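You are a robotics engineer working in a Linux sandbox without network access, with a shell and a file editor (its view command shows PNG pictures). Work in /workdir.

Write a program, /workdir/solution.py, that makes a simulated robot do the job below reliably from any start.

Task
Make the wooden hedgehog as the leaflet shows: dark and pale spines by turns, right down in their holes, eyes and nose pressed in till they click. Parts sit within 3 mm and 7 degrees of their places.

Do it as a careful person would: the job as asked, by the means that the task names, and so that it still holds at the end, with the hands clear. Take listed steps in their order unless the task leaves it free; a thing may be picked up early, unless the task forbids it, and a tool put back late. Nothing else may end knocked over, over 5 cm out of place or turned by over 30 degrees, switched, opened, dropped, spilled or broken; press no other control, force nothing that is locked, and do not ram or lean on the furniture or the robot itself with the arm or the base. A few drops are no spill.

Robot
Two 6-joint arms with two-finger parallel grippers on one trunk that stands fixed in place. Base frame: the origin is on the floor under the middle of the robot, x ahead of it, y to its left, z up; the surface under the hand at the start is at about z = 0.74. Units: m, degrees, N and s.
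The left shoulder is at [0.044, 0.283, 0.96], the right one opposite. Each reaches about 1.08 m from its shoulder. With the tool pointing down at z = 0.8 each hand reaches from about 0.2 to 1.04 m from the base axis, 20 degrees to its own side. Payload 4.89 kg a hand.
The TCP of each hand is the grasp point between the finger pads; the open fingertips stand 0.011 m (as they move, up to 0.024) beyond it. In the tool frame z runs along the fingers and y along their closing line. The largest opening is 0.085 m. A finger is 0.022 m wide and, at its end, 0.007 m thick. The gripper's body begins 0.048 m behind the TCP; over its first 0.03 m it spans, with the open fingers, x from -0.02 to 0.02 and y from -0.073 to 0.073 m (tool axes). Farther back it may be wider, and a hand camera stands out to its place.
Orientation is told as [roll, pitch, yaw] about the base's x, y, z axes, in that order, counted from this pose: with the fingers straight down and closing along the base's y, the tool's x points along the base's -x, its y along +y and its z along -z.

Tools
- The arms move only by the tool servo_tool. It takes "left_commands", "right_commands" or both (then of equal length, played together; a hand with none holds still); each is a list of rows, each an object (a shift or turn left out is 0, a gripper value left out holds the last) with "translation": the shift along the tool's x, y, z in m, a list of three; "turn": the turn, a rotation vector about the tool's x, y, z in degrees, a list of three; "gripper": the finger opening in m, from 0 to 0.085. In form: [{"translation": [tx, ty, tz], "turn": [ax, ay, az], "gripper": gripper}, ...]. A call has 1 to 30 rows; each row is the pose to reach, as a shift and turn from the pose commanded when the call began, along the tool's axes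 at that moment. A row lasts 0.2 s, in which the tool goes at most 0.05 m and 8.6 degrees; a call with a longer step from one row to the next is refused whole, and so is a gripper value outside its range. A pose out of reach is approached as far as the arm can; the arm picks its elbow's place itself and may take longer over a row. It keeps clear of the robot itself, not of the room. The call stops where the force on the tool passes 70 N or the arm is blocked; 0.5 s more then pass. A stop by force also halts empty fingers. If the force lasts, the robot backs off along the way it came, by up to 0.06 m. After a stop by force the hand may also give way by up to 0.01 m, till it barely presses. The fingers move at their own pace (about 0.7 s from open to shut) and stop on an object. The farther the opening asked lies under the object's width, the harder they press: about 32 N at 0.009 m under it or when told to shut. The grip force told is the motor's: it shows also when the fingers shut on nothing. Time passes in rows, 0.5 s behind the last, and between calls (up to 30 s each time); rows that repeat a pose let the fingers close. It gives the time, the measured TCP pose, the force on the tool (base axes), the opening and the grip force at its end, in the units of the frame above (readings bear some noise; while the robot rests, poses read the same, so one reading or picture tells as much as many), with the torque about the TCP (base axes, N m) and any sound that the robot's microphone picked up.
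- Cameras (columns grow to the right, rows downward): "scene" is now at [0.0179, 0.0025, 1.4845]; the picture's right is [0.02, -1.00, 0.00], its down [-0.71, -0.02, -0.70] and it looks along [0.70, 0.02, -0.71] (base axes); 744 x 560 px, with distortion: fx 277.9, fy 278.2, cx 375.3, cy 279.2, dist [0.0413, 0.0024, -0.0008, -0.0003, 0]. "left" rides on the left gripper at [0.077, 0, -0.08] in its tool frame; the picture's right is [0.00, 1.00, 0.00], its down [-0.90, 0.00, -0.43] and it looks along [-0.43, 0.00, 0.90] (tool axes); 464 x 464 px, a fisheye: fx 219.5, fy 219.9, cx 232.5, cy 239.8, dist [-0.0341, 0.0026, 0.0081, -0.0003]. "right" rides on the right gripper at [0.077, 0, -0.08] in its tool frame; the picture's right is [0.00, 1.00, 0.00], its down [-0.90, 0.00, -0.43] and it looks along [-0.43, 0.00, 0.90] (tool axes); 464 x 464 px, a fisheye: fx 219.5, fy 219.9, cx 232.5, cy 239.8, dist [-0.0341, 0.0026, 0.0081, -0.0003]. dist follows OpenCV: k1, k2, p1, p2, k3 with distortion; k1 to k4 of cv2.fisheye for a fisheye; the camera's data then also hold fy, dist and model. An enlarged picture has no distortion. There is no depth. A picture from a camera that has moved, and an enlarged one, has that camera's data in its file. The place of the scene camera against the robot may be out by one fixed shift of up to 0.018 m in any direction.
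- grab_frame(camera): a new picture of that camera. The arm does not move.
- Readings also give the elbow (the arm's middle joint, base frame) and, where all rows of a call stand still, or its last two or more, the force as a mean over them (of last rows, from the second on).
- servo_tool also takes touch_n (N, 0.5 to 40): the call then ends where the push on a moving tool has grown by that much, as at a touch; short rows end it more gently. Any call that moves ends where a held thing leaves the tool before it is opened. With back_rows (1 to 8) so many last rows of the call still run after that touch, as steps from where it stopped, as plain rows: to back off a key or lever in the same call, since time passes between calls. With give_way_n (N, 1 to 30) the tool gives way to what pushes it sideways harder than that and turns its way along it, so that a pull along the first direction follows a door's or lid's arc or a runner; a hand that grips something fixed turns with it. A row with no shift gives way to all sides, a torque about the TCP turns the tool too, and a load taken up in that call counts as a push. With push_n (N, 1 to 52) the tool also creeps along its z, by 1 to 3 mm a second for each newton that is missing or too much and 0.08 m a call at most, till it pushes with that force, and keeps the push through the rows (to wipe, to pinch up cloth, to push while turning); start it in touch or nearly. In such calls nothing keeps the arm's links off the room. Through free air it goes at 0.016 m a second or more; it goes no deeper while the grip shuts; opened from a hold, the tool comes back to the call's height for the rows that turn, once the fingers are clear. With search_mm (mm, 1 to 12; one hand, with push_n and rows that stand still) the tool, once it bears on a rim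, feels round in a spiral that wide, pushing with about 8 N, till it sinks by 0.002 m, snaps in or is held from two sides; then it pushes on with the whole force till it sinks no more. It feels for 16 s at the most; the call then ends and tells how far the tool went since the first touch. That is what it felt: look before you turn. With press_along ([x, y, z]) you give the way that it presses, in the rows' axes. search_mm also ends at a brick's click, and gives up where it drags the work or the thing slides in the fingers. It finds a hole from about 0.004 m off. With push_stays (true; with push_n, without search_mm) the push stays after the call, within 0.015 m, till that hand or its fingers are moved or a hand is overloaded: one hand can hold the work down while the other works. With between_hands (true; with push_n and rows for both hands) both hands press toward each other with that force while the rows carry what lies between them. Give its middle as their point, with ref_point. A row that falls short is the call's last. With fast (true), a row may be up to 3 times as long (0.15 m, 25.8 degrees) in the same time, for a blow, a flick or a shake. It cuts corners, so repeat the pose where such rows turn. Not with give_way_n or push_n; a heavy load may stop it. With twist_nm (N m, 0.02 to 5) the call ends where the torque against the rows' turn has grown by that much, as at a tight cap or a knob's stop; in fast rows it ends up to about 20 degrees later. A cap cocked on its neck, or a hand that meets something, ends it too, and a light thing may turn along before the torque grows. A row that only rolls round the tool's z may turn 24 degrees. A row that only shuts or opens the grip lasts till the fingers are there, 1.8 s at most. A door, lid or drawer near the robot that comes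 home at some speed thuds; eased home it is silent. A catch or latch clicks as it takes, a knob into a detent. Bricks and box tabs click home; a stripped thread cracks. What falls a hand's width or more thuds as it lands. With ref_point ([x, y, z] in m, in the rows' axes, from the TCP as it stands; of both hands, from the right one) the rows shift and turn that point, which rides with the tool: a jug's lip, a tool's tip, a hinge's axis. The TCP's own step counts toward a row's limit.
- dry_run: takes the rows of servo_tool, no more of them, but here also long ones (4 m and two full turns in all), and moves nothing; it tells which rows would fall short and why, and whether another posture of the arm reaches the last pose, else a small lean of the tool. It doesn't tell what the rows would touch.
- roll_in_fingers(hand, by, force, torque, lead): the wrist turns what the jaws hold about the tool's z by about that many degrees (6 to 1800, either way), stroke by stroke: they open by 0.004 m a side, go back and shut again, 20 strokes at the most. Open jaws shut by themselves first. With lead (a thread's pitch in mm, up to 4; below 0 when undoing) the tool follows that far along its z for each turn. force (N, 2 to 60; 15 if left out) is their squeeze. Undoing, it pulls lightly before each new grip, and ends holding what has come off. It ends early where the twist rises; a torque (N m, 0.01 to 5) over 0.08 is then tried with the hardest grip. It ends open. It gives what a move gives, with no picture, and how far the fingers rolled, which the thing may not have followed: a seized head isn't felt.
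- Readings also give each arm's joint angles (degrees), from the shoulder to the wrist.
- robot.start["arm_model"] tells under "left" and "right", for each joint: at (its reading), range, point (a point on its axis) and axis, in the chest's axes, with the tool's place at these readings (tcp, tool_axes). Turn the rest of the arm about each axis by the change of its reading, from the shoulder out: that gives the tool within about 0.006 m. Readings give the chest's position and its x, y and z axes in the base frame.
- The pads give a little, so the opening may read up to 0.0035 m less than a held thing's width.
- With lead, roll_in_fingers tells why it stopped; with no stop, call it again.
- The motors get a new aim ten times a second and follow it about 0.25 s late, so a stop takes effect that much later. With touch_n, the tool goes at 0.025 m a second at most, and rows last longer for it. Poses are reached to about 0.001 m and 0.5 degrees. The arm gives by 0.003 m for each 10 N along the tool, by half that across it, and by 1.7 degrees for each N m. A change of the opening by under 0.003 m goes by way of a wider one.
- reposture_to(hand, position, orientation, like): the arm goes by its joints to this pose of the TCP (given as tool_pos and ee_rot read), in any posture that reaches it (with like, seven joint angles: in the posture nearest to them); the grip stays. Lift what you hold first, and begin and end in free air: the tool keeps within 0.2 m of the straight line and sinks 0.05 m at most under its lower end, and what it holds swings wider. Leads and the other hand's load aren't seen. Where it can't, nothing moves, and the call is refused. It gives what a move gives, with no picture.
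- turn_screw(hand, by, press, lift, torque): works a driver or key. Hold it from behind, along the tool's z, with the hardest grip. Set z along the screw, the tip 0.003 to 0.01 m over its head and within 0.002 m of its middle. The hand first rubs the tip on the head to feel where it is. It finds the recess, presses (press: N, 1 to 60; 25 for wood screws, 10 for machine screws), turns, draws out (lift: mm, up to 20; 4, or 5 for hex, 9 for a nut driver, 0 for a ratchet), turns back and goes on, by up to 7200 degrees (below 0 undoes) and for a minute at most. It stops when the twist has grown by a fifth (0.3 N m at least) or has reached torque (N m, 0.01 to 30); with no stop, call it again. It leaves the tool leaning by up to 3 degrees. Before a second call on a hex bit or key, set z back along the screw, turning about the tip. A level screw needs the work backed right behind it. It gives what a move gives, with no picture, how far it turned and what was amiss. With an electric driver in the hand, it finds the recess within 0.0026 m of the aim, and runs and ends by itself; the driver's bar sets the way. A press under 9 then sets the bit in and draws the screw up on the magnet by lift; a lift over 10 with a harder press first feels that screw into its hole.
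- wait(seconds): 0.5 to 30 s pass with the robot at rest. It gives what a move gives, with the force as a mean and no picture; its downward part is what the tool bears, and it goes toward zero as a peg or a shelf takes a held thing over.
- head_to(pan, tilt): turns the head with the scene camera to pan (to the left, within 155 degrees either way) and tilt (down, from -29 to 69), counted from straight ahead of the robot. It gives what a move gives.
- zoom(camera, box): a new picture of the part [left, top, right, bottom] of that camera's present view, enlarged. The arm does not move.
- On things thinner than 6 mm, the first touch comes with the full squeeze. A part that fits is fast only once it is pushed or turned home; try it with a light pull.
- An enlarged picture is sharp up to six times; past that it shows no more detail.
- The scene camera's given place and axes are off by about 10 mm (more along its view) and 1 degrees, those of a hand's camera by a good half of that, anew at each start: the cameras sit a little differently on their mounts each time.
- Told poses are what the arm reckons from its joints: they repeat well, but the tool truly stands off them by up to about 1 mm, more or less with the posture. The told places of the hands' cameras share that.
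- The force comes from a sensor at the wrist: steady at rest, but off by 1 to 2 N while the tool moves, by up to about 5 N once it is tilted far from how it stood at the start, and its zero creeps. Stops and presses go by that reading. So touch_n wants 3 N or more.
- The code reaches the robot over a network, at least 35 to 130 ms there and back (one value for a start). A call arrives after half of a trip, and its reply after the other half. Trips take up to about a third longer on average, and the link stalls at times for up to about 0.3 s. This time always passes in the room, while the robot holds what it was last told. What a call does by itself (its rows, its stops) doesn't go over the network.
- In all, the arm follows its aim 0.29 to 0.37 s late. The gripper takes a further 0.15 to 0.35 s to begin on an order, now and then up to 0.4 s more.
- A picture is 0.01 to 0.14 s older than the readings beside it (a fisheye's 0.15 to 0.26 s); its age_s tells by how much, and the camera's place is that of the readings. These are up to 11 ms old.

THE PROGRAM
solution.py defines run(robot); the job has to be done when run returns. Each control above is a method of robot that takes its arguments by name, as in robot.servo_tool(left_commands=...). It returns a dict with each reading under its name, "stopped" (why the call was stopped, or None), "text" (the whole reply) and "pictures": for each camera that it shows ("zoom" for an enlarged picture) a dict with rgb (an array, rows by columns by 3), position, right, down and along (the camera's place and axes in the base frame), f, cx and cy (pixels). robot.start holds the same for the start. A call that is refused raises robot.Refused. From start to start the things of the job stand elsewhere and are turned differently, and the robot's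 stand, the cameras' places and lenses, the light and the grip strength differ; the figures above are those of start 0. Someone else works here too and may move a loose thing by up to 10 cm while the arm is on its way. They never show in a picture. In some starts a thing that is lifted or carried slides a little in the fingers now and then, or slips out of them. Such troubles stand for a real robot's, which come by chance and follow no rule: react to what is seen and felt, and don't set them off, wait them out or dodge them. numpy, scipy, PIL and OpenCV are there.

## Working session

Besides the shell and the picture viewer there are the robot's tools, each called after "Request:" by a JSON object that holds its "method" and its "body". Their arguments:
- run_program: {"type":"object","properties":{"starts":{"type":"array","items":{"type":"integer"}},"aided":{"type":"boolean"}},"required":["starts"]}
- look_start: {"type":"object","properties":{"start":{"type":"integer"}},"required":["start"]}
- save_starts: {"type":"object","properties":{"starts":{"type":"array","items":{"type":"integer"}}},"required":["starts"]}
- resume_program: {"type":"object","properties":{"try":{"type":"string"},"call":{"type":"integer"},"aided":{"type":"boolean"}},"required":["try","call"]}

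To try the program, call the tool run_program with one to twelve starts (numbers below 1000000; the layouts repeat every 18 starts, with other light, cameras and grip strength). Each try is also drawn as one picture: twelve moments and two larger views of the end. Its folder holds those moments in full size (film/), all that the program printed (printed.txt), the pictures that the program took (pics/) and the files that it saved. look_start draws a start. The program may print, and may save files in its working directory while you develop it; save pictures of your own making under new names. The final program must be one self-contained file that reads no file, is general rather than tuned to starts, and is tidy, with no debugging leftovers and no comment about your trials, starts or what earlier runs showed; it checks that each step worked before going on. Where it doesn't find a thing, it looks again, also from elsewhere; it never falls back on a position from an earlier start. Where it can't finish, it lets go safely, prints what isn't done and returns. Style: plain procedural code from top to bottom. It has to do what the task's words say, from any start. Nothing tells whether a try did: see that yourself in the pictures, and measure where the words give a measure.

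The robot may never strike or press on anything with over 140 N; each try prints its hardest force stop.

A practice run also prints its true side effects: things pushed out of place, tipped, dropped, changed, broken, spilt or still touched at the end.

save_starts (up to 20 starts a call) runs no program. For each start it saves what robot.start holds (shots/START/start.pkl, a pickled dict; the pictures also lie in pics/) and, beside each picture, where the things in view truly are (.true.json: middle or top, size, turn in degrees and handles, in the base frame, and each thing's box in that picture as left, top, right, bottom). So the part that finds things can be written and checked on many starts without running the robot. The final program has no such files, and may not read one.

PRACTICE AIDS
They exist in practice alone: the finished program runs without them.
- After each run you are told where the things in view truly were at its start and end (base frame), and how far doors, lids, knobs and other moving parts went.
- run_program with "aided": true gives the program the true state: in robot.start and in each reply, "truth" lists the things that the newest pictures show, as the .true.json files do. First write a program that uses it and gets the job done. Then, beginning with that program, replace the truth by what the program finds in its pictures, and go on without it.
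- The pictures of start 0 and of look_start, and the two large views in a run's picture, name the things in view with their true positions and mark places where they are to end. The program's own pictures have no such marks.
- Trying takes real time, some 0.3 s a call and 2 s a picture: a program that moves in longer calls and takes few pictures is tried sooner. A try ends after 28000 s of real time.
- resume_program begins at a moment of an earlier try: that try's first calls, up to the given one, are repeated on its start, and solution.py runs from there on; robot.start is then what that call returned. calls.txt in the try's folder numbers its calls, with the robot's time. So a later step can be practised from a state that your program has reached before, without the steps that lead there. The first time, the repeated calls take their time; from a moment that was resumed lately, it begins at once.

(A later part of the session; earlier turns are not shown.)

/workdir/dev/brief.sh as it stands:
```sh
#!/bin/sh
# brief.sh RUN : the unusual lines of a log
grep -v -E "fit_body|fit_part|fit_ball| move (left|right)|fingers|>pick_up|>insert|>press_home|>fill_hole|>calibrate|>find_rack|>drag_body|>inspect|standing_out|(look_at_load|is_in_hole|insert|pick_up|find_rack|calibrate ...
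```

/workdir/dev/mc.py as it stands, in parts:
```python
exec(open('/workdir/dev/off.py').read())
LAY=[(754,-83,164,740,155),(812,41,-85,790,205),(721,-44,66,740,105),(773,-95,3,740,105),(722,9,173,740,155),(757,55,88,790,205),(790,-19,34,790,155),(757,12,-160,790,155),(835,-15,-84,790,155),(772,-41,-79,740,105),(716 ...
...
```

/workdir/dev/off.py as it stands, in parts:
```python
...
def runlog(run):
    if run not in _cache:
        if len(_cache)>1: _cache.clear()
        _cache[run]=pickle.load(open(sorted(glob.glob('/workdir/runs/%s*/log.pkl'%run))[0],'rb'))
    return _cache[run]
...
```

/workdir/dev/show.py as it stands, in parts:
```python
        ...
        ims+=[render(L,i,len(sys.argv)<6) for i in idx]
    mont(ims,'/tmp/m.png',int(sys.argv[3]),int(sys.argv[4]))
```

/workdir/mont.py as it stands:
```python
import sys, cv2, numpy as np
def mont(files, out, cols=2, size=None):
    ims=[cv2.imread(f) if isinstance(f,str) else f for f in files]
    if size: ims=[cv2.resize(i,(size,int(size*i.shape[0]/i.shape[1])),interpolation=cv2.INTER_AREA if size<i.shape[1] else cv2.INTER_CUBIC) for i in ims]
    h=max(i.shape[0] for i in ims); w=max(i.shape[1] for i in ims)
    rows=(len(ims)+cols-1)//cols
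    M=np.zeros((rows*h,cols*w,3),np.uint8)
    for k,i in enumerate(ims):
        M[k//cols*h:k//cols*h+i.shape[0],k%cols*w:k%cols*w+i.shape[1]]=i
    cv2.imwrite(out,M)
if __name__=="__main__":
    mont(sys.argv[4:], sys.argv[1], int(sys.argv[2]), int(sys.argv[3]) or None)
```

```bash
cd /workdir; dev/brief.sh 020_start12 140; echo ------; dev/brief.sh 020_start3 140 | grep -v "search_spine.*0\.[0-4]"
```

```text
  35   feel_crown left -> -0.14
  76   feel_crown right -> -0.81
  91  inspect_bead -> nose[716.1 -85.7 17.0][0.0 0.0]
 103  inspect_bead -> eye[646.3 173.1 14.0][0.0 0.0]
 108  inspect_bead -> eye[601.3 194.9 14.0][0.0 0.0]
 212   plan_drag (.,.,.) -> (ahead,ahead,ahead,ahead,ahead,left,left,left)
 233   plan_drag (.,.,.) -> (left,left,left,left,left,left,left,left)
 261   plan_drag (.,.,.) -> (left,left,left,left,back,back,back)
 369    INJECTED DROP
 369   pick_up -> False
 375   search_spine (v69) dark -> (dark[748.6 79.9 5.1][-79.0 -9.6],0.92)
 384    search_spine (v70,v71) dark -> (dark[747.8 80.4 5.0][-81.3 -8.5],0.94)
 384   inspect_spine -> dark[749.1 79.9 6.0][-82.6 -7.4]
 399   >lay_down left [671.9 102.8 29.5] R[0.0 -0.0 45.0]
 408   lay_down -> None
 413   search_spine (v74) dark -> (dark[659.8 90.8 24.3][-26.3 -25.7],0.83)
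 418    search_spine (v75,v76) dark -> (dark[658.1 88.6 5.3][-44.3 -45.7],0.89)
 418   inspect_spine -> dark[657.9 88.4 6.0][-44.4 -45.6]
 465    INJECTED DROP
 465   insert -> False
 470   search_spine (v86) dark -> (dark[799.5 105.8 5.3][4.2 -79.2],0.90)
 475    search_spine (v87,v88) dark -> (dark[799.9 103.9 5.4][7.2 -82.7],0.91)
 475   inspect_spine -> dark[799.7 106.6 6.0][6.6 -83.4]
 492   >lay_down left [659.1 -89.9 29.5] R[0.0 -0.0 -45.0]
 503   lay_down -> None
 516   search_spine (v91) dark -> (dark[658.1 -90.5 5.6][-44.7 45.0],0.94)
 521    search_spine (v92,v93) dark -> (dark[658.8 -90.7 5.4][-45.4 44.6],0.93)
 521   inspect_spine -> dark[657.8 -90.2 6.0][-45.2 44.8]
 778    INJECTED DROP
 799    INJECTED DROP
 799   insert -> False
 818   search_spine (v155) pale -> (pale[703.7 55.0 47.7][-8.2 24.1],0.77)
 826    search_spine (v156,v157) pale -> (pale[702.4 57.3 55.1][-14.9 30.3],0.64)
 826   inspect_spine -> pale[701.9 57.9 55.7][-13.7 29.7]
 826  >check_work
 844  check_work -> None
 854  cams [1.3 3.4 3.1 -0.1 -0.3 -0.3] [-1.1 -0.4 3.6 -0.0 0.3 -0.2] [0.0 0.0 739.8] [0.0 0.0 740.9]
------
  24  calibrate -> False
  57   feel_crown left -> 0.05
  97   feel_crown right -> -0.59
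 112  inspect_bead -> nose[660.3 -134.5 17.0][0.0 0.0]
 124  inspect_bead -> eye[694.6 62.6 14.0][0.0 0.0]
 129  inspect_bead -> eye[650.6 121.5 14.0][0.0 0.0]
 213    INJECTED DROP
 213   pick_up -> False
 224   inspect_bead -> nose[659.5 -133.2 17.0][0.0 0.0]
 253   plan_drag (.,.,.) -> (ahead,ahead,ahead,ahead,ahead,ahead,ahead,ahead)
 282   plan_drag (.,.,.) -> (left,left,left,left,left,left,left,left)
 307   plan_drag (.,.,.) -> (left,left,left,left,left,left,left,back)
 330   plan_drag (.,.,.) -> (left,left,left,back,back,back,back,right)
 350   plan_drag (.,.,.) -> (left,back,back,back,back,back,back,right)
 372   plan_drag (.,.,.) -> (back,back,back,back,back,back,back)
 487    INJECTED DROP
 487   insert -> False
 493   search_spine (v87) dark -> (dark[706.1 151.7 26.8][13.6 49.9],0.96)
 497    search_spine (v88,v89) dark -> (dark[706.0 154.1 22.1][12.2 77.8],0.90)
 497   inspect_spine -> dark[706.1 154.7 26.0][12.2 77.8]
 515    INJECTED DROP
 515   insert -> False
 521   search_spine (v92) dark -> (dark[754.7 89.0 11.0][38.2 51.3],0.95)
 525   inspect_spine -> dark[751.3 88.6 26.0][39.3 50.7]
 545   >lay_down right [638.7 80.0 29.5] R[-0.0 0.0 90.0]
 549    INJECTED DROP
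 549   lay_down -> None
 562   search_spine (v97) dark -> (dark[632.4 91.8 5.7][18.7 70.5],0.92)
 567    search_spine (v98,v99) dark -> (dark[632.1 91.5 5.1][18.5 71.4],0.92)
 567   inspect_spine -> dark[632.2 91.8 6.0][18.5 71.5]
 704    INJECTED DROP
 704   insert -> False
 774   search_spine (v139) pale -> (pale[801.4 -32.8 5.7][52.9 -36.6],0.53)
 914   inspect_spine -> None
1027    INJECTED DROP
1027   insert -> False
1206   search_spine (v205) dark -> (dark[745.4 -320.5 65.0][4.8 -28.8],0.51)
1228   search_spine (v208) dark -> (dark[723.0 -461.9 71.6][63.3 -26.7],0.52)
1230   search_spine (v209) dark -> (dark[769.0 -357.0 107.9][-64.3 17.0],0.57)
1235   inspect_spine -> dark[775.8 -357.5 38.1][60.9 9.2]
1235  fill_hole -> False
1269  fill_hole -> False
1269  >check_work
1287  check_work -> None
1287  fill_hole -> False
1427   search_spine (v242) pale -> (pale[786.8 -3.4 14.8][81.0 -2.6],0.50)
1503   search_spine (v250) pale -> (pale[659.2 -407.3 108.3][-56.8 32.6],0.69)
1508   inspect_spine -> None
1511  fill_hole -> False
1511  >check_work
1534  check_work -> None
1534  fill_hole -> False
1556   search_spine (v260) pale -> (pale[707.1 53.1 78.1][14.8 52.6],0.55)
1558   search_spine (v261) pale -> (pale[685.4 22.0 55.7][-16.5 43.9],0.50)
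1620   search_spine (v269) pale -> (pale[748.8 -49.4 5.3][33.6 -56.4],0.57)
1627   inspect_spine -> None
1762   search_spine (v287) pale -> (pale[656.5 -405.1 112.9][-57.2 32.0],0.71)
1767   inspect_spine -> None
1770  fill_hole -> False
1770  >check_work
1793  check_work -> None
1802  cams [1.0 2.3 -15.8 -0.1 -0.5 0.1] [1.8 0.4 7.0 -0.2 -0.4 0.4] [0.0 0.0 740.4] [0.0 0.0 740.4]
```

```bash
cd /workdir && dev/brief.sh 020_start16 140 | grep -v "search_spine.*0\.[0-4]"; grep -A1 INJECTED runs/020_start*/log.txt | grep move | cut -c1-100; grep -h "heard" runs/020_start*/log.txt | grep -v "snap\|click" | cut -c1-220
```

```text
  33   feel_crown left -> 0.12
  74   feel_crown right -> -0.86
  89  inspect_bead -> nose[715.9 -127.8 17.0][0.0 0.0]
 100  inspect_bead -> eye[658.6 126.9 14.0][0.0 0.0]
 105  inspect_bead -> eye[734.6 257.6 14.0][0.0 0.0]
 200   plan_drag (.,.,.) -> (left,ahead,ahead,ahead,ahead,ahead,ahead,left)
 220   plan_drag (.,.,.) -> (left,left,ahead,ahead,ahead,ahead,left,left)
 243   plan_drag (.,.,.) -> (ahead,ahead,ahead,ahead,ahead,ahead,ahead,left)
 269   plan_drag (.,.,.) -> (left,left,left,left,left,left,left,left)
 303   plan_drag (.,.,.) -> (left,left,left,left,left,left,left,left)
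 335   plan_drag (.,.,.) -> (right,back,back,back,back,back,back,left)
 357   plan_drag (.,.,.) -> (back,back,back,back,back,back,left,left)
 380   plan_drag (.,.,.) -> (back,back,left,left,left,left)
 402   plan_drag (.,.,.) -> (left,left,left,left)
 510    INJECTED DROP
 510   pick_up -> False
 530   inspect_spine -> None
 536   search_spine (v87) dark -> (dark[791.9 161.3 24.9][16.4 61.0],0.83)
 544   inspect_spine -> None
 550   search_spine (v90) dark -> (dark[788.3 171.1 13.0][-6.4 75.1],0.78)
 557   inspect_spine -> None
 566   inspect_spine -> None
 570   search_spine (v96) dark -> (dark[792.6 147.9 22.0][19.6 -59.4],0.79)
 578   inspect_spine -> None
 591   inspect_spine -> None
 594   search_spine (v102) dark -> (dark[795.4 151.2 25.1][48.7 -35.7],0.83)
 601   inspect_spine -> None
 632   search_spine (v111) dark -> (dark[787.4 155.2 32.4][45.2 18.7],0.59)
 637   inspect_spine -> None
 645   inspect_spine -> None
 652   search_spine (v118) dark -> (dark[802.6 148.7 24.1][63.7 -25.3],0.84)
 659   inspect_spine -> dark[789.9 155.6 31.6][0.0 0.1]
 731    INJECTED DROP
 731   insert -> False
 746   inspect_spine -> None
 755   search_spine (v144) pale -> (pale[770.8 -107.1 25.8][24.5 51.2],0.79)
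 761    search_spine (v145,v146) pale -> (pale[777.9 -108.8 24.6][66.8 -5.9],0.50)
 761   inspect_spine -> None
 771    search_spine (v148,v149) pale -> (pale[777.6 -110.9 24.8][63.1 -16.9],0.52)
 771   inspect_spine -> None
 781    search_spine (v151,v152) pale -> (pale[778.2 -108.6 23.6][66.5 -2.0],0.50)
 781   inspect_spine -> None
 791   inspect_spine -> None
 795   search_spine (v156) pale -> (pale[774.9 -112.2 22.2][42.6 -37.8],0.85)
 801    search_spine (v157,v158) pale -> (pale[777.6 -107.4 26.5][65.2 4.8],0.50)
 801   inspect_spine -> None
 805   search_spine (v159) pale -> (pale[772.2 -112.4 40.6][-23.2 66.2],0.79)
 811    search_spine (v160,v161) pale -> (pale[777.8 -108.7 22.3][65.2 -3.8],0.50)
 811   inspect_spine -> None
 841   search_spine (v168) pale -> (pale[787.5 -105.3 11.4][79.0 10.5],0.91)
 846   inspect_spine -> pale[774.8 -108.4 24.7][65.4 -5.2]
 854   pick_up -> False
 872    search_spine (v177,v178) pale -> (pale[777.8 -108.0 24.1][67.8 3.1],0.50)
 872   inspect_spine -> None
 878   search_spine (v180) pale -> (pale[772.0 -102.6 22.7][17.3 59.6],0.86)
 884    search_spine (v181,v182) pale -> (pale[778.6 -109.7 23.5][66.9 -9.5],0.51)
 884   inspect_spine -> None
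 894   inspect_spine -> None
 898   search_spine (v186) pale -> (pale[768.6 -96.7 17.5][-11.5 73.4],0.94)
 905   inspect_spine -> None
 909   search_spine (v189) pale -> (pale[772.2 -112.7 28.6][15.3 -61.1],0.80)
 915    search_spine (v190,v191) pale -> (pale[777.6 -107.1 25.5][66.4 5.5],0.51)
 915   inspect_spine -> None
 919   search_spine (v192) pale -> (pale[774.6 -111.9 19.3][43.1 -38.9],0.85)
 925    search_spine (v193,v194) pale -> (pale[778.6 -107.6 24.2][66.2 4.2],0.51)
 925   inspect_spine -> None
 929   search_spine (v195) pale -> (pale[771.8 -105.5 34.6][-18.2 -46.6],0.67)
 936   inspect_spine -> None
 970   inspect_spine -> None
 980   inspect_spine -> None
 983   search_spine (v211) pale -> (pale[768.6 -107.2 55.9][-2.0 7.2],0.51)
 986   search_spine (v212) pale -> (pale[708.1 -355.5 111.4][-57.6 31.3],0.70)
 991   inspect_spine -> pale[764.2 -376.7 13.5][-63.7 13.7]
1201    INJECTED DROP
1201   insert -> False
1212    search_spine (v260,v261) pale -> (pale[784.1 -157.6 22.1][-29.4 -60.6],0.98)
1212   inspect_spine -> pale[783.8 -158.0 26.0][-29.7 -60.3]
1228   >stand_up right pale[790.0 -214.6 32.0][0.0 0.0]
1263   stand_up -> False
1263   >stand_up right pale[790.0 -214.6 32.0][0.0 0.0]
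1263   stand_up -> False
1263   >stand_up right pale[790.2 -174.6 32.0][0.0 0.0]
1263   stand_up -> False
1263   >lay_down right [768.5 -69.6 44.9] R[0.0 0.0 0.0]
1270   lay_down -> None
1276   search_spine (v267) pale -> (pale[765.3 -78.1 5.3][-5.1 84.9],0.96)
1280    search_spine (v268,v269) pale -> (pale[765.3 -78.5 5.1][-5.1 84.9],0.95)
1280   inspect_spine -> pale[765.4 -78.2 6.0][-5.2 84.8]
1297   pick_up -> False
1303   search_spine (v272) pale -> (pale[801.2 -72.8 6.0][84.5 -3.3],0.94)
1307    search_spine (v273,v274) pale -> (pale[765.4 -78.4 5.2][-5.4 84.3],0.91)
1307   inspect_spine -> pale[765.4 -77.8 6.0][-5.2 84.8]
1324   pick_up -> False
1331   search_spine (v277) pale -> (pale[765.1 -79.8 9.0][-5.0 72.2],0.95)
1335    search_spine (v278,v279) pale -> (pale[765.3 -78.7 5.3][-5.2 84.8],0.95)
1335   inspect_spine -> pale[765.2 -78.0 6.0][-5.3 84.7]
1351   pick_up -> False
1358   search_spine (v282) pale -> (pale[765.2 -78.9 5.4][-5.4 78.8],0.96)
1362    search_spine (v283,v284) pale -> (pale[765.2 -79.1 5.0][-5.0 85.0],0.95)
1362   inspect_spine -> pale[765.3 -78.2 6.0][-5.2 84.8]
1379   pick_up -> False
1385   search_spine (v287) pale -> (pale[765.0 -79.8 9.1][-5.1 72.5],0.95)
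1390    search_spine (v288,v289) pale -> (pale[765.5 -78.5 5.1][-4.6 84.7],0.94)
1390   inspect_spine -> pale[765.7 -78.1 6.0][-5.2 84.8]
1406   pick_up -> False
1412   search_spine (v292) pale -> (pale[802.5 -72.3 5.8][83.7 -2.9],0.95)
1416    search_spine (v293,v294) pale -> (pale[765.3 -78.7 5.1][-5.4 84.4],0.93)
1416   inspect_spine -> pale[765.2 -77.8 6.0][-5.2 84.8]
1434   pick_up -> False
1440   search_spine (v297) pale -> (pale[765.2 -79.4 7.3][-5.2 77.7],0.95)
1444    search_spine (v298,v299) pale -> (pale[765.4 -78.7 5.1][-4.5 85.3],0.95)
1444   inspect_spine -> pale[765.5 -78.2 6.0][-5.2 84.8]
1461   pick_up -> False
1468   search_spine (v302) pale -> (pale[803.2 -72.5 5.3][83.7 -3.0],0.95)
1472    search_spine (v303,v304) pale -> (pale[765.1 -78.9 5.7][-5.4 84.6],0.91)
1472   inspect_spine -> pale[765.0 -78.0 6.0][-5.2 84.8]
1489   pick_up -> False
1489  fill_hole -> False
1495   search_spine (v307) pale -> (pale[765.4 -79.9 7.4][-5.3 76.1],0.95)
1499    search_spine (v308,v309) pale -> (pale[765.4 -78.8 5.2][-5.5 84.5],0.96)
1499   inspect_spine -> pale[765.5 -78.1 6.0][-5.2 84.8]
1516   pick_up -> False
1523   search_spine (v312) pale -> (pale[765.1 -79.5 9.6][-5.3 72.0],0.95)
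1527    search_spine (v313,v314) pale -> (pale[765.3 -78.6 5.3][-5.1 84.9],0.96)
1527   inspect_spine -> pale[765.3 -78.1 6.0][-5.2 84.8]
1544   pick_up -> False
1550   search_spine (v317) pale -> (pale[765.0 -79.2 5.9][-4.8 79.8],0.95)
1554    search_spine (v318,v319) pale -> (pale[765.4 -78.3 5.1][-5.2 84.8],0.96)
1554   inspect_spine -> pale[765.5 -78.1 6.0][-5.2 84.8]
1570   pick_up -> False
1576   search_spine (v322) pale -> (pale[765.1 -78.2 5.4][-4.8 83.2],0.96)
1580    search_spine (v323,v324) pale -> (pale[765.1 -78.1 5.0][-5.3 84.7],0.96)
1580   inspect_spine -> pale[765.4 -78.2 6.0][-5.3 84.7]
1596   pick_up -> False
1603   search_spine (v327) pale -> (pale[765.2 -79.0 5.5][-5.0 81.2],0.95)
1607    search_spine (v328,v329) pale -> (pale[765.4 -79.0 5.1][-5.6 84.4],0.96)
1607   inspect_spine -> pale[765.4 -78.1 6.0][-5.3 84.7]
1622   pick_up -> False
1628   search_spine (v332) pale -> (pale[765.1 -78.1 5.6][-5.0 83.3],0.96)
1632    search_spine (v333,v334) pale -> (pale[765.2 -78.9 5.1][-4.9 85.1],0.96)
1632   inspect_spine -> pale[765.3 -78.2 6.0][-5.2 84.8]
1648   pick_up -> False
1654   search_spine (v337) pale -> (pale[765.1 -78.3 7.2][-5.0 80.5],0.96)
1658    search_spine (v338,v339) pale -> (pale[765.2 -78.5 5.2][-5.1 84.9],0.95)
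1658   inspect_spine -> pale[765.2 -78.0 6.0][-5.2 84.8]
1674   pick_up -> False
1680   search_spine (v342) pale -> (pale[765.2 -78.2 5.7][-5.2 84.7],0.96)
1684    search_spine (v343,v344) pale -> (pale[765.1 -79.2 5.1][-5.1 84.9],0.96)
1684   inspect_spine -> pale[765.2 -78.2 6.0][-5.2 84.8]
1700   pick_up -> False
1706   search_spine (v347) pale -> (pale[764.9 -77.5 6.7][-4.8 82.2],0.95)
1710    search_spine (v348,v349) pale -> (pale[765.1 -78.7 5.3][-5.2 84.8],0.96)
1710   inspect_spine -> pale[765.3 -78.0 6.0][-5.2 84.8]
1726   pick_up -> False
1732   search_spine (v352) pale -> (pale[764.9 -78.5 5.0][-4.9 84.2],0.94)
1736    search_spine (v353,v354) pale -> (pale[765.3 -79.1 5.0][-4.9 85.0],0.95)
1736   inspect_spine -> pale[765.4 -78.2 6.0][-5.2 84.8]
1752   pick_up -> False
1752  fill_hole -> False
1752  >check_work
1769  check_work -> None
1776   search_spine (v362) pale -> (pale[764.8 -78.4 6.2][-4.7 82.4],0.96)
1780    search_spine (v363,v364) pale -> (pale[765.3 -78.8 4.9][-5.2 84.8],0.96)
1780   inspect_spine -> pale[765.4 -78.1 6.0][-5.2 84.8]
1796   pick_up -> False
1802   search_spine (v367) pale -> (pale[765.2 -79.1 5.1][-5.4 84.5],0.94)
1806    search_spine (v368,v369) pale -> (pale[765.2 -79.0 5.1][-5.0 85.0],0.96)
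1806   inspect_spine -> pale[765.3 -78.1 6.0][-5.2 84.8]
1823   pick_up -> False
1829   search_spine (v372) pale -> (pale[764.9 -78.2 5.0][-4.7 84.7],0.96)
1833    search_spine (v373,v374) pale -> (pale[765.2 -78.8 5.2][-5.0 85.0],0.95)
1833   inspect_spine -> pale[765.6 -78.1 6.0][-5.2 84.8]
1849   pick_up -> False
1855   search_spine (v377) pale -> (pale[765.2 -79.7 7.4][-5.5 74.9],0.95)
1860    search_spine (v378,v379) pale -> (pale[765.1 -78.7 5.1][-4.9 85.1],0.96)
1860   inspect_spine -> pale[765.2 -78.1 6.0][-5.2 84.8]
1875   pick_up -> False
1882   search_spine (v382) pale -> (pale[765.3 -79.7 6.3][-5.4 79.1],0.95)
1886    search_spine (v383,v384) pale -> (pale[765.3 -78.3 5.0][-5.5 84.5],0.96)
1886   inspect_spine -> pale[765.3 -77.9 6.0][-5.2 84.8]
1902   pick_up -> False
1912    search_spine (v388,v389) pale -> (pale[765.5 -79.1 5.0][-5.0 85.0],0.94)
1912   inspect_spine -> pale[765.6 -78.1 6.0][-5.2 84.8]
1928   pick_up -> False
1934   search_spine (v392) pale -> (pale[765.4 -79.2 7.2][-5.4 77.7],0.95)
1938    search_spine (v393,v394) pale -> (pale[765.2 -79.0 5.3][-5.3 84.7],0.96)
1938   inspect_spine -> pale[765.2 -78.2 6.0][-5.3 84.7]
1954   pick_up -> False
1960   search_spine (v397) pale -> (pale[765.5 -78.7 5.6][-5.4 83.6],0.94)
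1964    search_spine (v398,v399) pale -> (pale[765.5 -78.7 4.9][-5.0 85.0],0.95)
1964   inspect_spine -> pale[765.7 -78.2 6.0][-5.2 84.8]
1980   pick_up -> False
1986   search_spine (v402) pale -> (pale[806.6 -71.5 5.7][84.1 -3.1],0.95)
1990    search_spine (v403,v404) pale -> (pale[765.0 -78.2 5.0][-5.1 84.8],0.94)
1990   inspect_spine -> pale[765.2 -77.8 6.0][-5.2 84.8]
2005   pick_up -> False
2016    search_spine (v408,v409) pale -> (pale[765.1 -78.6 5.1][-4.9 85.0],0.95)
2016   inspect_spine -> pale[765.3 -78.1 6.0][-5.2 84.8]
2031   pick_up -> False
2031  fill_hole -> False
2037   search_spine (v412) pale -> (pale[765.6 -79.4 5.6][-5.7 78.4],0.95)
2041    search_spine (v413,v414) pale -> (pale[765.6 -78.8 5.0][-5.3 84.7],0.96)
2041   inspect_spine -> pale[765.6 -78.0 6.0][-5.2 84.8]
2056   pick_up -> False
2063   search_spine (v417) pale -> (pale[765.3 -78.9 5.1][-5.5 84.1],0.96)
2067    search_spine (v418,v419) pale -> (pale[765.4 -78.6 5.1][-5.2 84.8],0.96)
2067   inspect_spine -> pale[765.4 -77.9 6.0][-5.2 84.8]
2082   pick_up -> False
2088   search_spine (v422) pale -> (pale[765.2 -77.9 5.7][-5.0 82.3],0.94)
2092    search_spine (v423,v424) pale -> (pale[765.2 -78.8 5.0][-5.6 84.4],0.95)
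2092   inspect_spine -> pale[765.2 -78.1 6.0][-5.2 84.8]
2106   pick_up -> False
2113   search_spine (v427) pale -> (pale[765.3 -78.1 5.1][-5.3 84.6],0.96)
2117    search_spine (v428,v429) pale -> (pale[765.1 -78.4 5.2][-5.2 84.8],0.96)
2117   inspect_spine -> pale[765.1 -78.1 6.0][-5.2 84.8]
2133   pick_up -> False
2139   search_spine (v432) pale -> (pale[765.2 -79.4 5.0][-5.4 83.0],0.95)
2143    search_spine (v433,v434) pale -> (pale[765.4 -78.6 5.1][-5.2 84.8],0.96)
2143   inspect_spine -> pale[765.4 -78.1 6.0][-5.2 84.8]
2159   pick_up -> False
2166   search_spine (v437) pale -> (pale[765.3 -79.2 5.1][-5.5 78.9],0.96)
2170    search_spine (v438,v439) pale -> (pale[765.5 -79.1 5.2][-5.1 84.9],0.96)
2170   inspect_spine -> pale[765.4 -78.2 6.0][-5.2 84.8]
2187   >lay_down right [688.5 -269.6 29.5] R[-0.0 0.0 90.0]
2195   lay_down -> None
2207    search_spine (v443,v444) pale -> (pale[688.6 -269.6 5.1][0.5 89.5],0.96)
2207   inspect_spine -> pale[688.8 -269.1 6.0][0.2 89.8]
2222   >stand_up right pale[790.0 -214.6 32.0][0.0 0.0]
2238   stand_up -> True
2266  >check_work
2283  check_work -> None
2283  fill_hole -> False
2283  >check_work
2306  check_work -> None
2314  cams [-4.0 5.3 -3.3 -0.6 0.1 -0.3] [2.1 3.7 9.0 0.2 0.5 -0.1] [0.0 0.0 740.2] [0.0 0.0 739.9]
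runs/020_start12/log.txt- 369    move left [741.6 156.5 144.5] R[-0.2 -10.0 -19.9] off [-0.0 0.5 0.4
runs/020_start12/log.txt- 465    move left [734.1 48.0 170.4] R[0.1 -1.3 -38.1] off [11.7 37.0 -6.7]
runs/020_start12/log.txt- 778    move right [828.4 -173.9 71.7] R[-0.1 0.0 20.0] off [-0.5 -0.3 -71.
runs/020_start12/log.txt- 799    move right [683.5 96.0 118.2] R[-11.8 30.0 97.1] off [4.8 -12.3 -22
runs/020_start16/log.txt- 510    move left [789.7 155.7 123.4] R[-0.2 0.0 -20.0] off [-0.0 -0.2 -20.
runs/020_start16/log.txt- 731    move right [765.5 -87.9 155.3] R[8.4 -2.0 59.1] off [16.6 -74.1 -9.
runs/020_start16/log.txt-1201    move right [778.6 -128.0 142.4] R[6.3 -14.4 57.1] off [91.0 -49.3 1
runs/020_start3/log.txt- 213    move right [653.6 -136.7 79.3] R[-0.0 -19.9 19.9] off [-0.6 0.1 0.5]
runs/020_start3/log.txt- 487    move left [744.5 95.8 149.1] R[-6.0 -0.5 -36.5] off [-8.6 19.7 -11.4
runs/020_start3/log.txt- 515    move left [729.1 122.1 147.0] R[-47.1 -0.9 2.1] off [-13.2 32.8 -8.8
runs/020_start3/log.txt- 549    move right [638.7 79.7 45.0] R[-0.1 -0.2 89.8] off [0.0 -0.3 0.5] 0.
runs/020_start3/log.txt- 704    move right [671.9 16.5 121.8] R[-0.0 -15.0 5.3] off [0.3 0.1 -0.2] 0
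runs/020_start3/log.txt-1027    move left [616.3 11.4 148.8] R[-0.1 -27.4 5.1] off [-0.5 -0.3 -0.2] 
 215    move right [724.2 32.2 53.6] R[-0.1 0.1 22.6] off [0.1 0.4 0.3] 0.14 F [0.4 0.0 0.9] w 15.50  heard: pop
 258    fingers 0 -> 15.50 F [-0.1 0.1 0.8] 25.60 heard: pop
 345    fingers 26.00 -> 26.00 F [-0.3 -0.1 0.4] 0.00 heard: pop
```

```bash
cd /workdir && awk '$1>=1212 && $1<=1297' runs/020_start16/log.txt | cut -c1-200; grep -B4 -A4 "heard: pop" runs/020_start*/log.txt | cut -c6-200
```

```text
1212    search_spine (v260,v261) pale -> (pale[784.1 -157.6 22.1][-29.4 -60.6],0.98)
1212    fit_part (v260,v261) (pale[783.8 -158.0 22.8][-29.7 -60.3],0.92,0.97) by [-0.2 -0.4 0.4] ERR [-0.3 0.1 -1.2] tilt 90/90
1212   inspect_spine -> pale[783.8 -158.0 26.0][-29.7 -60.3]
1212   >pick_up right pale[783.8 -158.0 26.0][-29.7 -60.3] -> pale[790.0 -214.6 32.0][0.0 0.0] gpale[-3.8 0.0 24.6][-42.0 0.0] R[-0.0 48.0 -119.7] m20.9
1222    fit_part (v262) (pale[782.9 -159.1 26.0][-29.6 -60.4],0.94,0.95) by [-0.9 -1.2 0.0] ERR [-1.1 -1.0 2.0] tilt 90/90
1224    move right [775.4 -172.7 46.0] R[-0.2 48.0 -119.6] off [0.2 0.1 0.7] 0.29 F [0.5 0.0 -0.1] w 22.40  
1226    fingers 0 -> 11.60 F [0.9 0.3 -0.6] 26.00 
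1228   pick_up -> True
1228   >stand_up right pale[790.0 -214.6 32.0][0.0 0.0]
1235     fit_part (v263) (pale[790.1 -215.2 65.4][-0.2 0.5],0.91,0.94) by [0.3 -0.7 -1.5] ERR [-3.0 -0.1 -0.3] tilt 1/1
1235    look_at_load right -> True
1238    move right [771.1 -213.1 62.5] R[0.3 -41.7 -0.3] off [0.5 1.0 1.2] 0.16 F [0.2 -1.1 1.1] w 11.60  
1239    move right [770.1 -213.4 62.3] R[0.3 -41.9 -0.3] off [-0.5 0.7 15.5] 0.34 F [-1.3 -1.1 0.3] w 11.60 stopped in row 4 (right hand): the force on the tool changed 
1240    move right [770.6 -214.1 61.3] R[0.5 -41.8 -0.4] off [0.0 -0.0 16.5] 0.26 F [0.1 -0.6 -1.4] w 11.60 stopped in row 4 (right hand): the force on the tool changed 
1242    move right [770.4 -213.8 58.2] R[0.6 -41.7 -0.5] off [-0.2 0.3 15.4] 0.24 F [0.0 -1.0 -0.5] w 11.60 stopped in row 5 (right hand): the force on the tool changed 
1243     fit_part (v264) (pale[790.5 -214.1 71.6][-0.4 -1.6],0.69,0.93) by [1.4 0.9 4.8] ERR [-1.6 -0.4 -0.2] tilt 2/1
1243    look_at_load right -> True
1246    move right [772.1 -213.9 58.6] R[-2.0 -40.3 1.2] off [-0.1 -0.2 1.6] 0.06 F [-0.6 -1.1 1.5] w 11.60  
1248    move right [772.8 -213.7 57.5] R[-2.0 -40.4 1.2] off [0.6 -0.0 15.0] 0.07 F [0.0 -1.2 -1.5] w 11.60 stopped in row 4 (right hand): the force on the tool changed 
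1249    move right [772.1 -214.4 55.0] R[-1.9 -40.5 1.2] off [-0.1 -0.7 14.5] 0.20 F [-0.2 -1.1 -1.2] w 11.60 stopped in row 5 (right hand): the force on the tool changed 
1251    move right [772.3 -213.3 49.6] R[-2.4 -40.2 1.6] off [0.1 0.4 11.1] 0.32 F [-0.2 -1.0 -1.5] w 11.60 stopped in row 5 (right hand): the force on the tool changed 
1252     fit_part (v265) (pale[790.4 -215.3 73.6][-0.7 0.3],0.56,0.66) by [1.2 -0.6 6.4] ERR [0.3 -1.2 -5.1] tilt 1/3
1252    look_at_load right -> True
1256    move right [767.9 -213.0 50.6] R[-1.8 -38.9 1.1] off [0.1 0.4 -0.4] 0.35 F [-0.6 -0.6 -1.5] w 11.60  
1258    move right [767.9 -213.7 43.5] R[-1.6 -39.4 1.0] off [0.1 -0.3 7.0] 0.37 F [-0.1 -1.7 0.7] w 11.60 stopped in row 4 (right hand): the force on the tool changed 
1260    move right [768.0 -213.8 43.5] R[-1.3 -39.1 0.7] off [0.2 -0.4 9.0] 0.14 F [1.2 -1.4 0.3] w 11.60 stopped in row 3 (right hand): the force on the tool changed 
1261    move right [767.9 -213.7 43.5] R[-1.2 -39.0 0.6] off [0.1 -0.3 11.0] 0.18 F [1.2 -1.5 0.4] w 11.60 stopped in row 3 (right hand): the force on the tool changed 
1263   stand_up -> False
1263   >stand_up right pale[790.0 -214.6 32.0][0.0 0.0]
1263   stand_up -> False
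1263   >stand_up right pale[790.2 -174.6 32.0][0.0 0.0]
1263   stand_up -> False
1263   >lay_down right [768.5 -69.6 44.9] R[0.0 0.0 0.0]
1267    move right [768.3 -68.8 48.0] R[-0.3 0.3 -0.1] off [-0.2 0.8 7.6] 0.44 F [0.2 -0.2 1.6] w 11.60 stopped in row 7 (right hand): the force on the tool changed 
1268    fingers 16.59 -> 16.40 F [0.1 -0.8 1.5] 0.10 
1270   lay_down -> None
1274    fit_body (v266) -> ([717.6 44.1 -0.0 232.1],0.97) [718.0 44.0 30.0 -128.0 0.0]
1274    fit_body (v266) -> ([717.6 44.1 0.0 232.1],0.97) [718.0 44.0 30.0 -128.0 0.0]
1274   find_body right -> True
1276   search_spine (v267) pale -> (pale[765.3 -78.1 5.3][-5.1 84.9],0.96)
1276   >inspect_spine right pale [764.4 -67.9 5.3]
1280    search_spine (v268,v269) pale -> (pale[765.3 -78.5 5.1][-5.1 84.9],0.95)
1280    fit_part (v268,v269) (pale[765.4 -78.2 4.9][-5.2 84.8],0.96,0.97) by [0.1 0.3 -0.0] ERR [-0.5 -0.0 -1.1] tilt 90/90
1280   inspect_spine -> pale[765.4 -78.2 6.0][-5.2 84.8]
1280   >pick_up right pale[765.4 -78.2 6.0][-5.2 84.8] -> pale[688.5 -269.6 10.0][0.0 90.0] gpale[0.0 0.0 19.5][-90.0 0.0] R[0.0 0.0 95.2] m34.3
1292    fit_part (v270) (pale[765.0 -78.8 6.0][-5.2 84.8],0.95,0.94) by [-0.4 -0.6 0.0] ERR [-0.9 -0.6 0.0] tilt 90/90
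1294    move right [765.7 -78.2 31.7] R[-0.1 -0.3 95.3] off [0.7 0.6 6.2] 0.35 F [-0.6 -0.7 1.6] w 21.60 stopped in row 7 (right hand): the force on the tool changed 
1295    fingers 22.00 -> 21.60 F [-0.4 -0.7 1.7] 0.10 
1297   pick_up -> False
020_start16/log.txt- 200   >drag_body (left,ahead,ahead,ahead,ahead,ahead,ahead,left) (.,.,.)
020_start16/log.txt- 209    fit_body (v45) -> ([791.2 65.3 0.3 12.5],0.69) [791.0 66.0 30.0 13.0 0.0]
020_start16/log.txt- 212    move right [718.5 49.3 53.4] R[-0.1 0.1 12.5] off [-0.1 0.1 0.1] 0.14 F [-0.4 -0.5 0.9] w 26.00  
020_start16/log.txt- 213    fingers 0 -> 15.50 F [-0.1 -0.7 1.2] 25.70 
020_start16/log.txt: 215    move right [724.2 32.2 53.6] R[-0.1 0.1 22.6] off [0.1 0.4 0.3] 0.14 F [0.4 0.0 0.9] w 15.50  heard: pop
020_start16/log.txt- 216    fingers 26.00 -> 26.00 F [0.5 0.3 0.6] 0.10 
020_start16/log.txt- 217   drag_body -> True
020_start16/log.txt- 220    fit_body (v46) -> ([792.1 59.9 -0.1 22.0],0.99) [793.0 60.0 30.0 22.0 0.0]
020_start16/log.txt- 220    fit_body (v46) -> ([792.1 59.9 -0.1 22.0],0.99) [793.0 60.0 30.0 22.0 0.0]

020_start16/log.txt- 243   plan_drag (.,.,.) -> (ahead,ahead,ahead,ahead,ahead,ahead,ahead,left)
020_start16/log.txt- 243   >drag_body (ahead,ahead,ahead,ahead,ahead,ahead,ahead,left) (.,.,.)
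020_start16/log.txt- 254    fit_body (v49) -> ([799.4 48.4 0.4 41.0],0.71) [799.0 49.0 30.0 41.0 0.0]
020_start16/log.txt- 256    move right [743.1 -0.2 52.9] R[0.0 0.0 41.0] off [-0.1 0.2 -0.4] 0.01 F [0.0 0.0 0.9] w 25.60  
020_start16/log.txt: 258    fingers 0 -> 15.50 F [-0.1 0.1 0.8] 25.60 heard: pop
020_start16/log.txt- 262    move right [679.8 -55.6 52.9] R[0.0 -0.1 41.0] off [-0.1 0.0 -0.4] 0.14 F [1.3 0.6 0.8] w 15.50  heard: snap
020_start16/log.txt- 264    fingers 26.00 -> 26.00 F [0.4 -0.1 0.6] 0.00 
020_start16/log.txt- 266   drag_body -> True
020_start16/log.txt- 269    fit_body (v50) -> ([734.5 -5.9 -0.1 42.1],0.98) [735.0 -6.0 30.0 42.0 0.0]

020_start3/log.txt- 336    fit_body (v64) -> ([773.7 2.0 0.5 147.9],0.99) [774.0 3.0 30.0 148.0 0.0]
020_start3/log.txt- 339    move right [833.8 -35.8 54.3] R[0.1 -10.1 -32.1] off [-0.1 -0.1 0.2] 0.14 F [0.1 -0.1 0.8] w 26.40  
020_start3/log.txt- 340    fingers 0 -> 15.20 F [0.2 0.2 0.9] 21.30 
020_start3/log.txt- 343    move right [849.5 13.7 54.4] R[-0.2 -10.1 -2.0] off [0.3 -0.6 0.3] 0.22 F [0.3 -1.4 0.5] w 15.20  
020_start3/log.txt: 345    fingers 26.00 -> 26.00 F [-0.3 -0.1 0.4] 0.00 heard: pop
020_start3/log.txt- 346   drag_body -> True
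020_start3/log.txt- 350    fit_body (v65) -> ([778.3 19.6 0.1 175.1],0.95) [778.0 20.0 30.0 175.0 0.0]
020_start3/log.txt- 350    fit_body (v65) -> ([778.3 19.6 0.0 175.0],0.96) [778.0 20.0 30.0 175.0 0.0]
020_start3/log.txt- 350   find_body right -> True
```

```bash
cd /workdir && cat dev/show.py; cat > /tmp/v.py <<'EOF'
exec(open('/workdir/dev/off.py').read())
ims=[]
L=runlog(sys.argv[1])
for i in map(int,sys.argv[2].split(',')):
    z=L[i]; im=z['picture']['rgb'][:,:,::-1].copy(); k=int(sys.argv[4])/im.shape[0]
    im=cv2.resize(im,None,fx=k,fy=k,interpolation=cv2.INTER_AREA)
    for d,q,_ in z['dots'][-1:]:
        for u in d: cv2.circle(im,tuple(int(v*16) for v in (u+.5)*k-.5),8,(0,255,255),-1,cv2.LINE_AA,4)
    cv2.putText(im,'%d %s'%(i,z['tag']),(2,12),0,.45,(255,255,255),1); ims.append(im)
c=int(sys.argv[3]); ims+=[ims[0]*0]*(-len(ims)%c)
cv2.imwrite('/tmp/m.png',np.vstack([np.hstack(ims[i:i+c]) for i in range(0,len(ims),c)]))
EOF
cp /tmp/v.py dev/v.py; python3 dev/v.py 020_start16 85,86,145,146,171,213,262,263,264,270 5 380
```

```text
# show.py RUN SLICE COLS SIZE : montage of logged views with the fitted outlines
import sys,pickle,glob,cv2,numpy as np
sys.path.insert(0,'/workdir')
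from mont import mont
def render(L,i,dots=True):
    z=L[i]; im=z['picture']['rgb'][:,:,::-1].copy()
    D=z['dots']; keep=[]
    for d in sorted(D,key=lambda d:-d[1]):
        if all(np.linalg.norm(d[2]-k[2])>5 for k in keep): keep.append(d)
    if dots:
      for d in keep:
        for u in d[0]:
            if abs(u).max()<2000: cv2.circle(im,tuple(int(v*16) for v in u),6,(0,255,255),-1,cv2.LINE_AA,4)
    cv2.putText(im,'%d %s'%(i,z['tag']),(4,20),0,.7,(255,255,255),2)
    return im
if __name__=='__main__':
    ims=[]
    for r in sys.argv[1].split(','):
      for d in sorted(glob.glob('/workdir/runs/%s*'%r)):
        L=pickle.load(open(d+'/log.pkl','rb'))
        a=sys.argv[2]
        idx=[i for i,z in enumerate(L) if z['tag'] in a.split(',')] if a[0].isalpha() else eval('list(range(len(L)))[%s]'%a) if ':' in a else eval('[%s]'%a)
        ims+=[render(L,i,len(sys.argv)<6) for i in idx]
    mont(ims,'/tmp/m.png',int(sys.argv[3]),int(sys.argv[4]))
```

View /tmp/m.png

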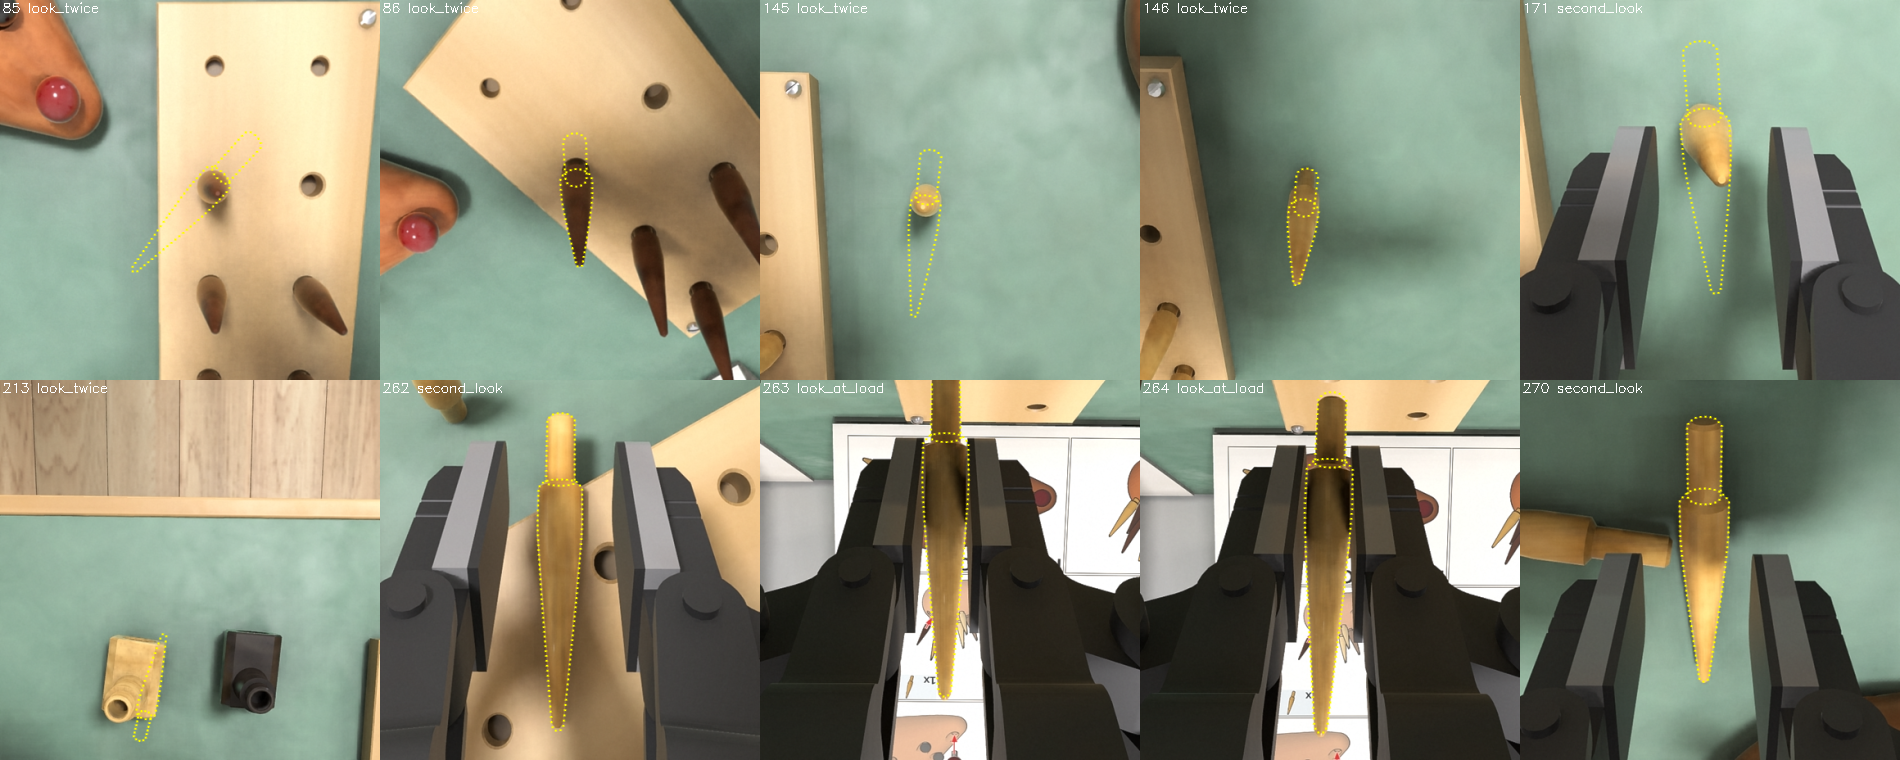

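```bash
cd /workdir && awk '$1>=1307 && $1<=2240' runs/020_start16/log.txt | grep -E "move|>pick" | cut -c1-170 | (head -8; echo ...; tail -14); grep -n -i "force on the tool changed" runs/020_start16/calls.txt | head -5 | cut -c1-400; head -c 600 runs/020_start16/calls.txt
```

```text
1307   >pick_up right pale[765.4 -77.8 6.0][-5.2 84.8] -> pale[688.5 -269.6 10.0][0.0 90.0] gpale[0.0 0.0 19.5][-90.0 0.0] R[0.0 0.0 95.2] m34.3
1322    move right [765.1 -78.3 31.9] R[-0.1 0.0 95.1] off [0.3 0.3 6.4] 0.17 F [-0.4 -0.1 2.3] w 21.60 stopped in row 7 (right hand): the force on the tool changed 
1335   >pick_up right pale[765.2 -78.0 6.0][-5.3 84.7] -> pale[688.5 -269.6 10.0][0.0 90.0] gpale[0.0 0.0 19.5][-90.0 0.0] R[0.0 0.0 95.3] m34.3
1349    move right [765.5 -77.7 31.7] R[-0.1 -0.1 95.2] off [0.6 0.7 6.2] 0.15 F [-0.4 -0.1 1.9] w 22.00 stopped in row 7 (right hand): the force on the tool changed 
1362   >pick_up right pale[765.3 -78.2 6.0][-5.2 84.8] -> pale[688.5 -269.6 10.0][0.0 90.0] gpale[0.0 0.0 19.5][-90.0 0.0] R[-0.0 0.0 95.2] m34.3
1376    move right [765.3 -78.0 31.5] R[0.0 -0.1 95.2] off [0.2 0.3 6.0] 0.10 F [0.4 -1.0 1.5] w 22.40 stopped in row 7 (right hand): the force on the tool changed 
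1390   >pick_up right pale[765.7 -78.1 6.0][-5.2 84.8] -> pale[688.5 -269.6 10.0][0.0 90.0] gpale[0.0 0.0 19.5][-90.0 0.0] R[-0.0 0.0 95.2] m34.3
1404    move right [765.1 -78.7 31.6] R[0.1 0.1 95.1] off [0.0 -0.0 6.1] 0.16 F [0.2 -0.3 1.4] w 22.00 stopped in row 7 (right hand): the force on the tool changed 
...
2092   >pick_up right pale[765.2 -78.1 6.0][-5.2 84.8] -> pale[688.5 -269.6 10.0][0.0 90.0] gpale[0.0 0.0 19.5][-90.0 0.0] R[-0.0 0.0 95.2] m34.3
2104    move right [765.3 -78.7 30.7] R[-0.2 -0.1 95.0] off [0.5 -0.2 5.2] 0.30 F [-0.1 -1.0 2.1] w 22.00 stopped in row 7 (right hand): the force on the tool changed 
2117   >pick_up right pale[765.1 -78.1 6.0][-5.2 84.8] -> pale[688.5 -269.6 10.0][0.0 90.0] gpale[0.0 0.0 19.5][-90.0 0.0] R[0.0 0.0 95.2] m34.3
2130    move right [764.9 -78.1 30.7] R[0.1 0.0 95.2] off [0.1 0.4 5.2] 0.11 F [0.3 -0.9 1.1] w 22.40 stopped in row 7 (right hand): the force on the tool changed 
2143   >pick_up right pale[765.4 -78.1 6.0][-5.2 84.8] -> pale[688.5 -269.6 10.0][0.0 90.0] gpale[0.0 0.0 19.5][-90.0 0.0] R[0.0 0.0 95.2] m34.3
2157    move right [765.7 -78.8 30.3] R[-0.1 -0.2 95.0] off [0.7 -0.1 4.8] 0.32 F [0.3 -0.6 1.6] w 21.60 stopped in row 7 (right hand): the force on the tool changed 
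2170   >pick_up right pale[765.4 -78.2 6.0][-5.2 84.8] -> pale[688.5 -269.6 10.0][0.0 90.0] gpale[0.0 0.0 19.5][-90.0 0.0] R[-0.0 0.0 95.2] m34.3
2183    move right [765.0 -77.9 25.5] R[-0.1 0.0 95.3] off [0.2 0.6 0.0] 0.12 F [0.6 -1.0 0.6] w 22.40  
2192    move right [688.4 -269.1 25.7] R[0.1 0.0 90.1] off [-0.1 0.5 0.7] 0.14 F [0.2 -1.0 0.6] w 11.60  
2207   >pick_up right pale[688.8 -269.1 6.0][0.2 89.8] -> pale[790.0 -214.6 32.0][0.0 0.0] gpale[-4.3 0.0 25.0][-35.0 0.0] R[0.0 55.0 89.8] m29.1
2219    move right [689.3 -251.5 24.4] R[-0.2 55.0 89.7] off [0.3 -0.4 0.5] 0.13 F [-2.5 -2.2 0.1] w 21.60  
2232    move right [770.7 -214.7 61.3] R[0.4 -36.7 -0.1] off [-0.0 -0.6 1.1] 0.20 F [-0.2 -1.9 1.0] w 11.60  
2234    move right [770.6 -214.0 48.7] R[0.3 -37.1 -0.1] off [-0.1 0.1 3.0] 0.35 F [-1.5 -2.2 4.6] w 11.60  
2238   >pick_up right pale[790.0 -214.6 32.0][0.0 0.0] -> pale[657.5 5.3 54.1][-27.6 -11.9] gpale[-5.0 0.0 21.5][0.0 0.0] R[0.0 0.0 20.0] m32.3
1 1.9 s servo_tool
2 4.4 s servo_tool
3 4.5 s zoom
4 6.7 s servo_tool
5 6.8 s zoom
6 8.9 s servo_tool
7 8.9 s zoom
8 13.5 s servo_tool
9 13.5 s zoom
10 18.2 s servo_tool
11 18.3 s zoom
12 23.0 s servo_tool
13 23.0 s zoom
14 29.5 s servo_tool
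15 32.0 s servo_tool
16 33.1 s servo_tool
17 36.9 s servo_tool
18 36.9 s zoom
19 39.1 s servo_tool
20 39.1 s zoom
21 42.3 s servo_tool
22 46.2 s servo_tool
23 46.2 s zoom
24 48.5 s servo_tool
25 48.6 s zoom
26 53.1 s servo_tool
27 53.1 s zoom
28 57.8 s servo_tool
29 57.9 s zoom
30 62.4 s servo_tool
31 62.4 s zoom
32 69.4 s servo_tool
33 71.9 s servo_tool
3
```

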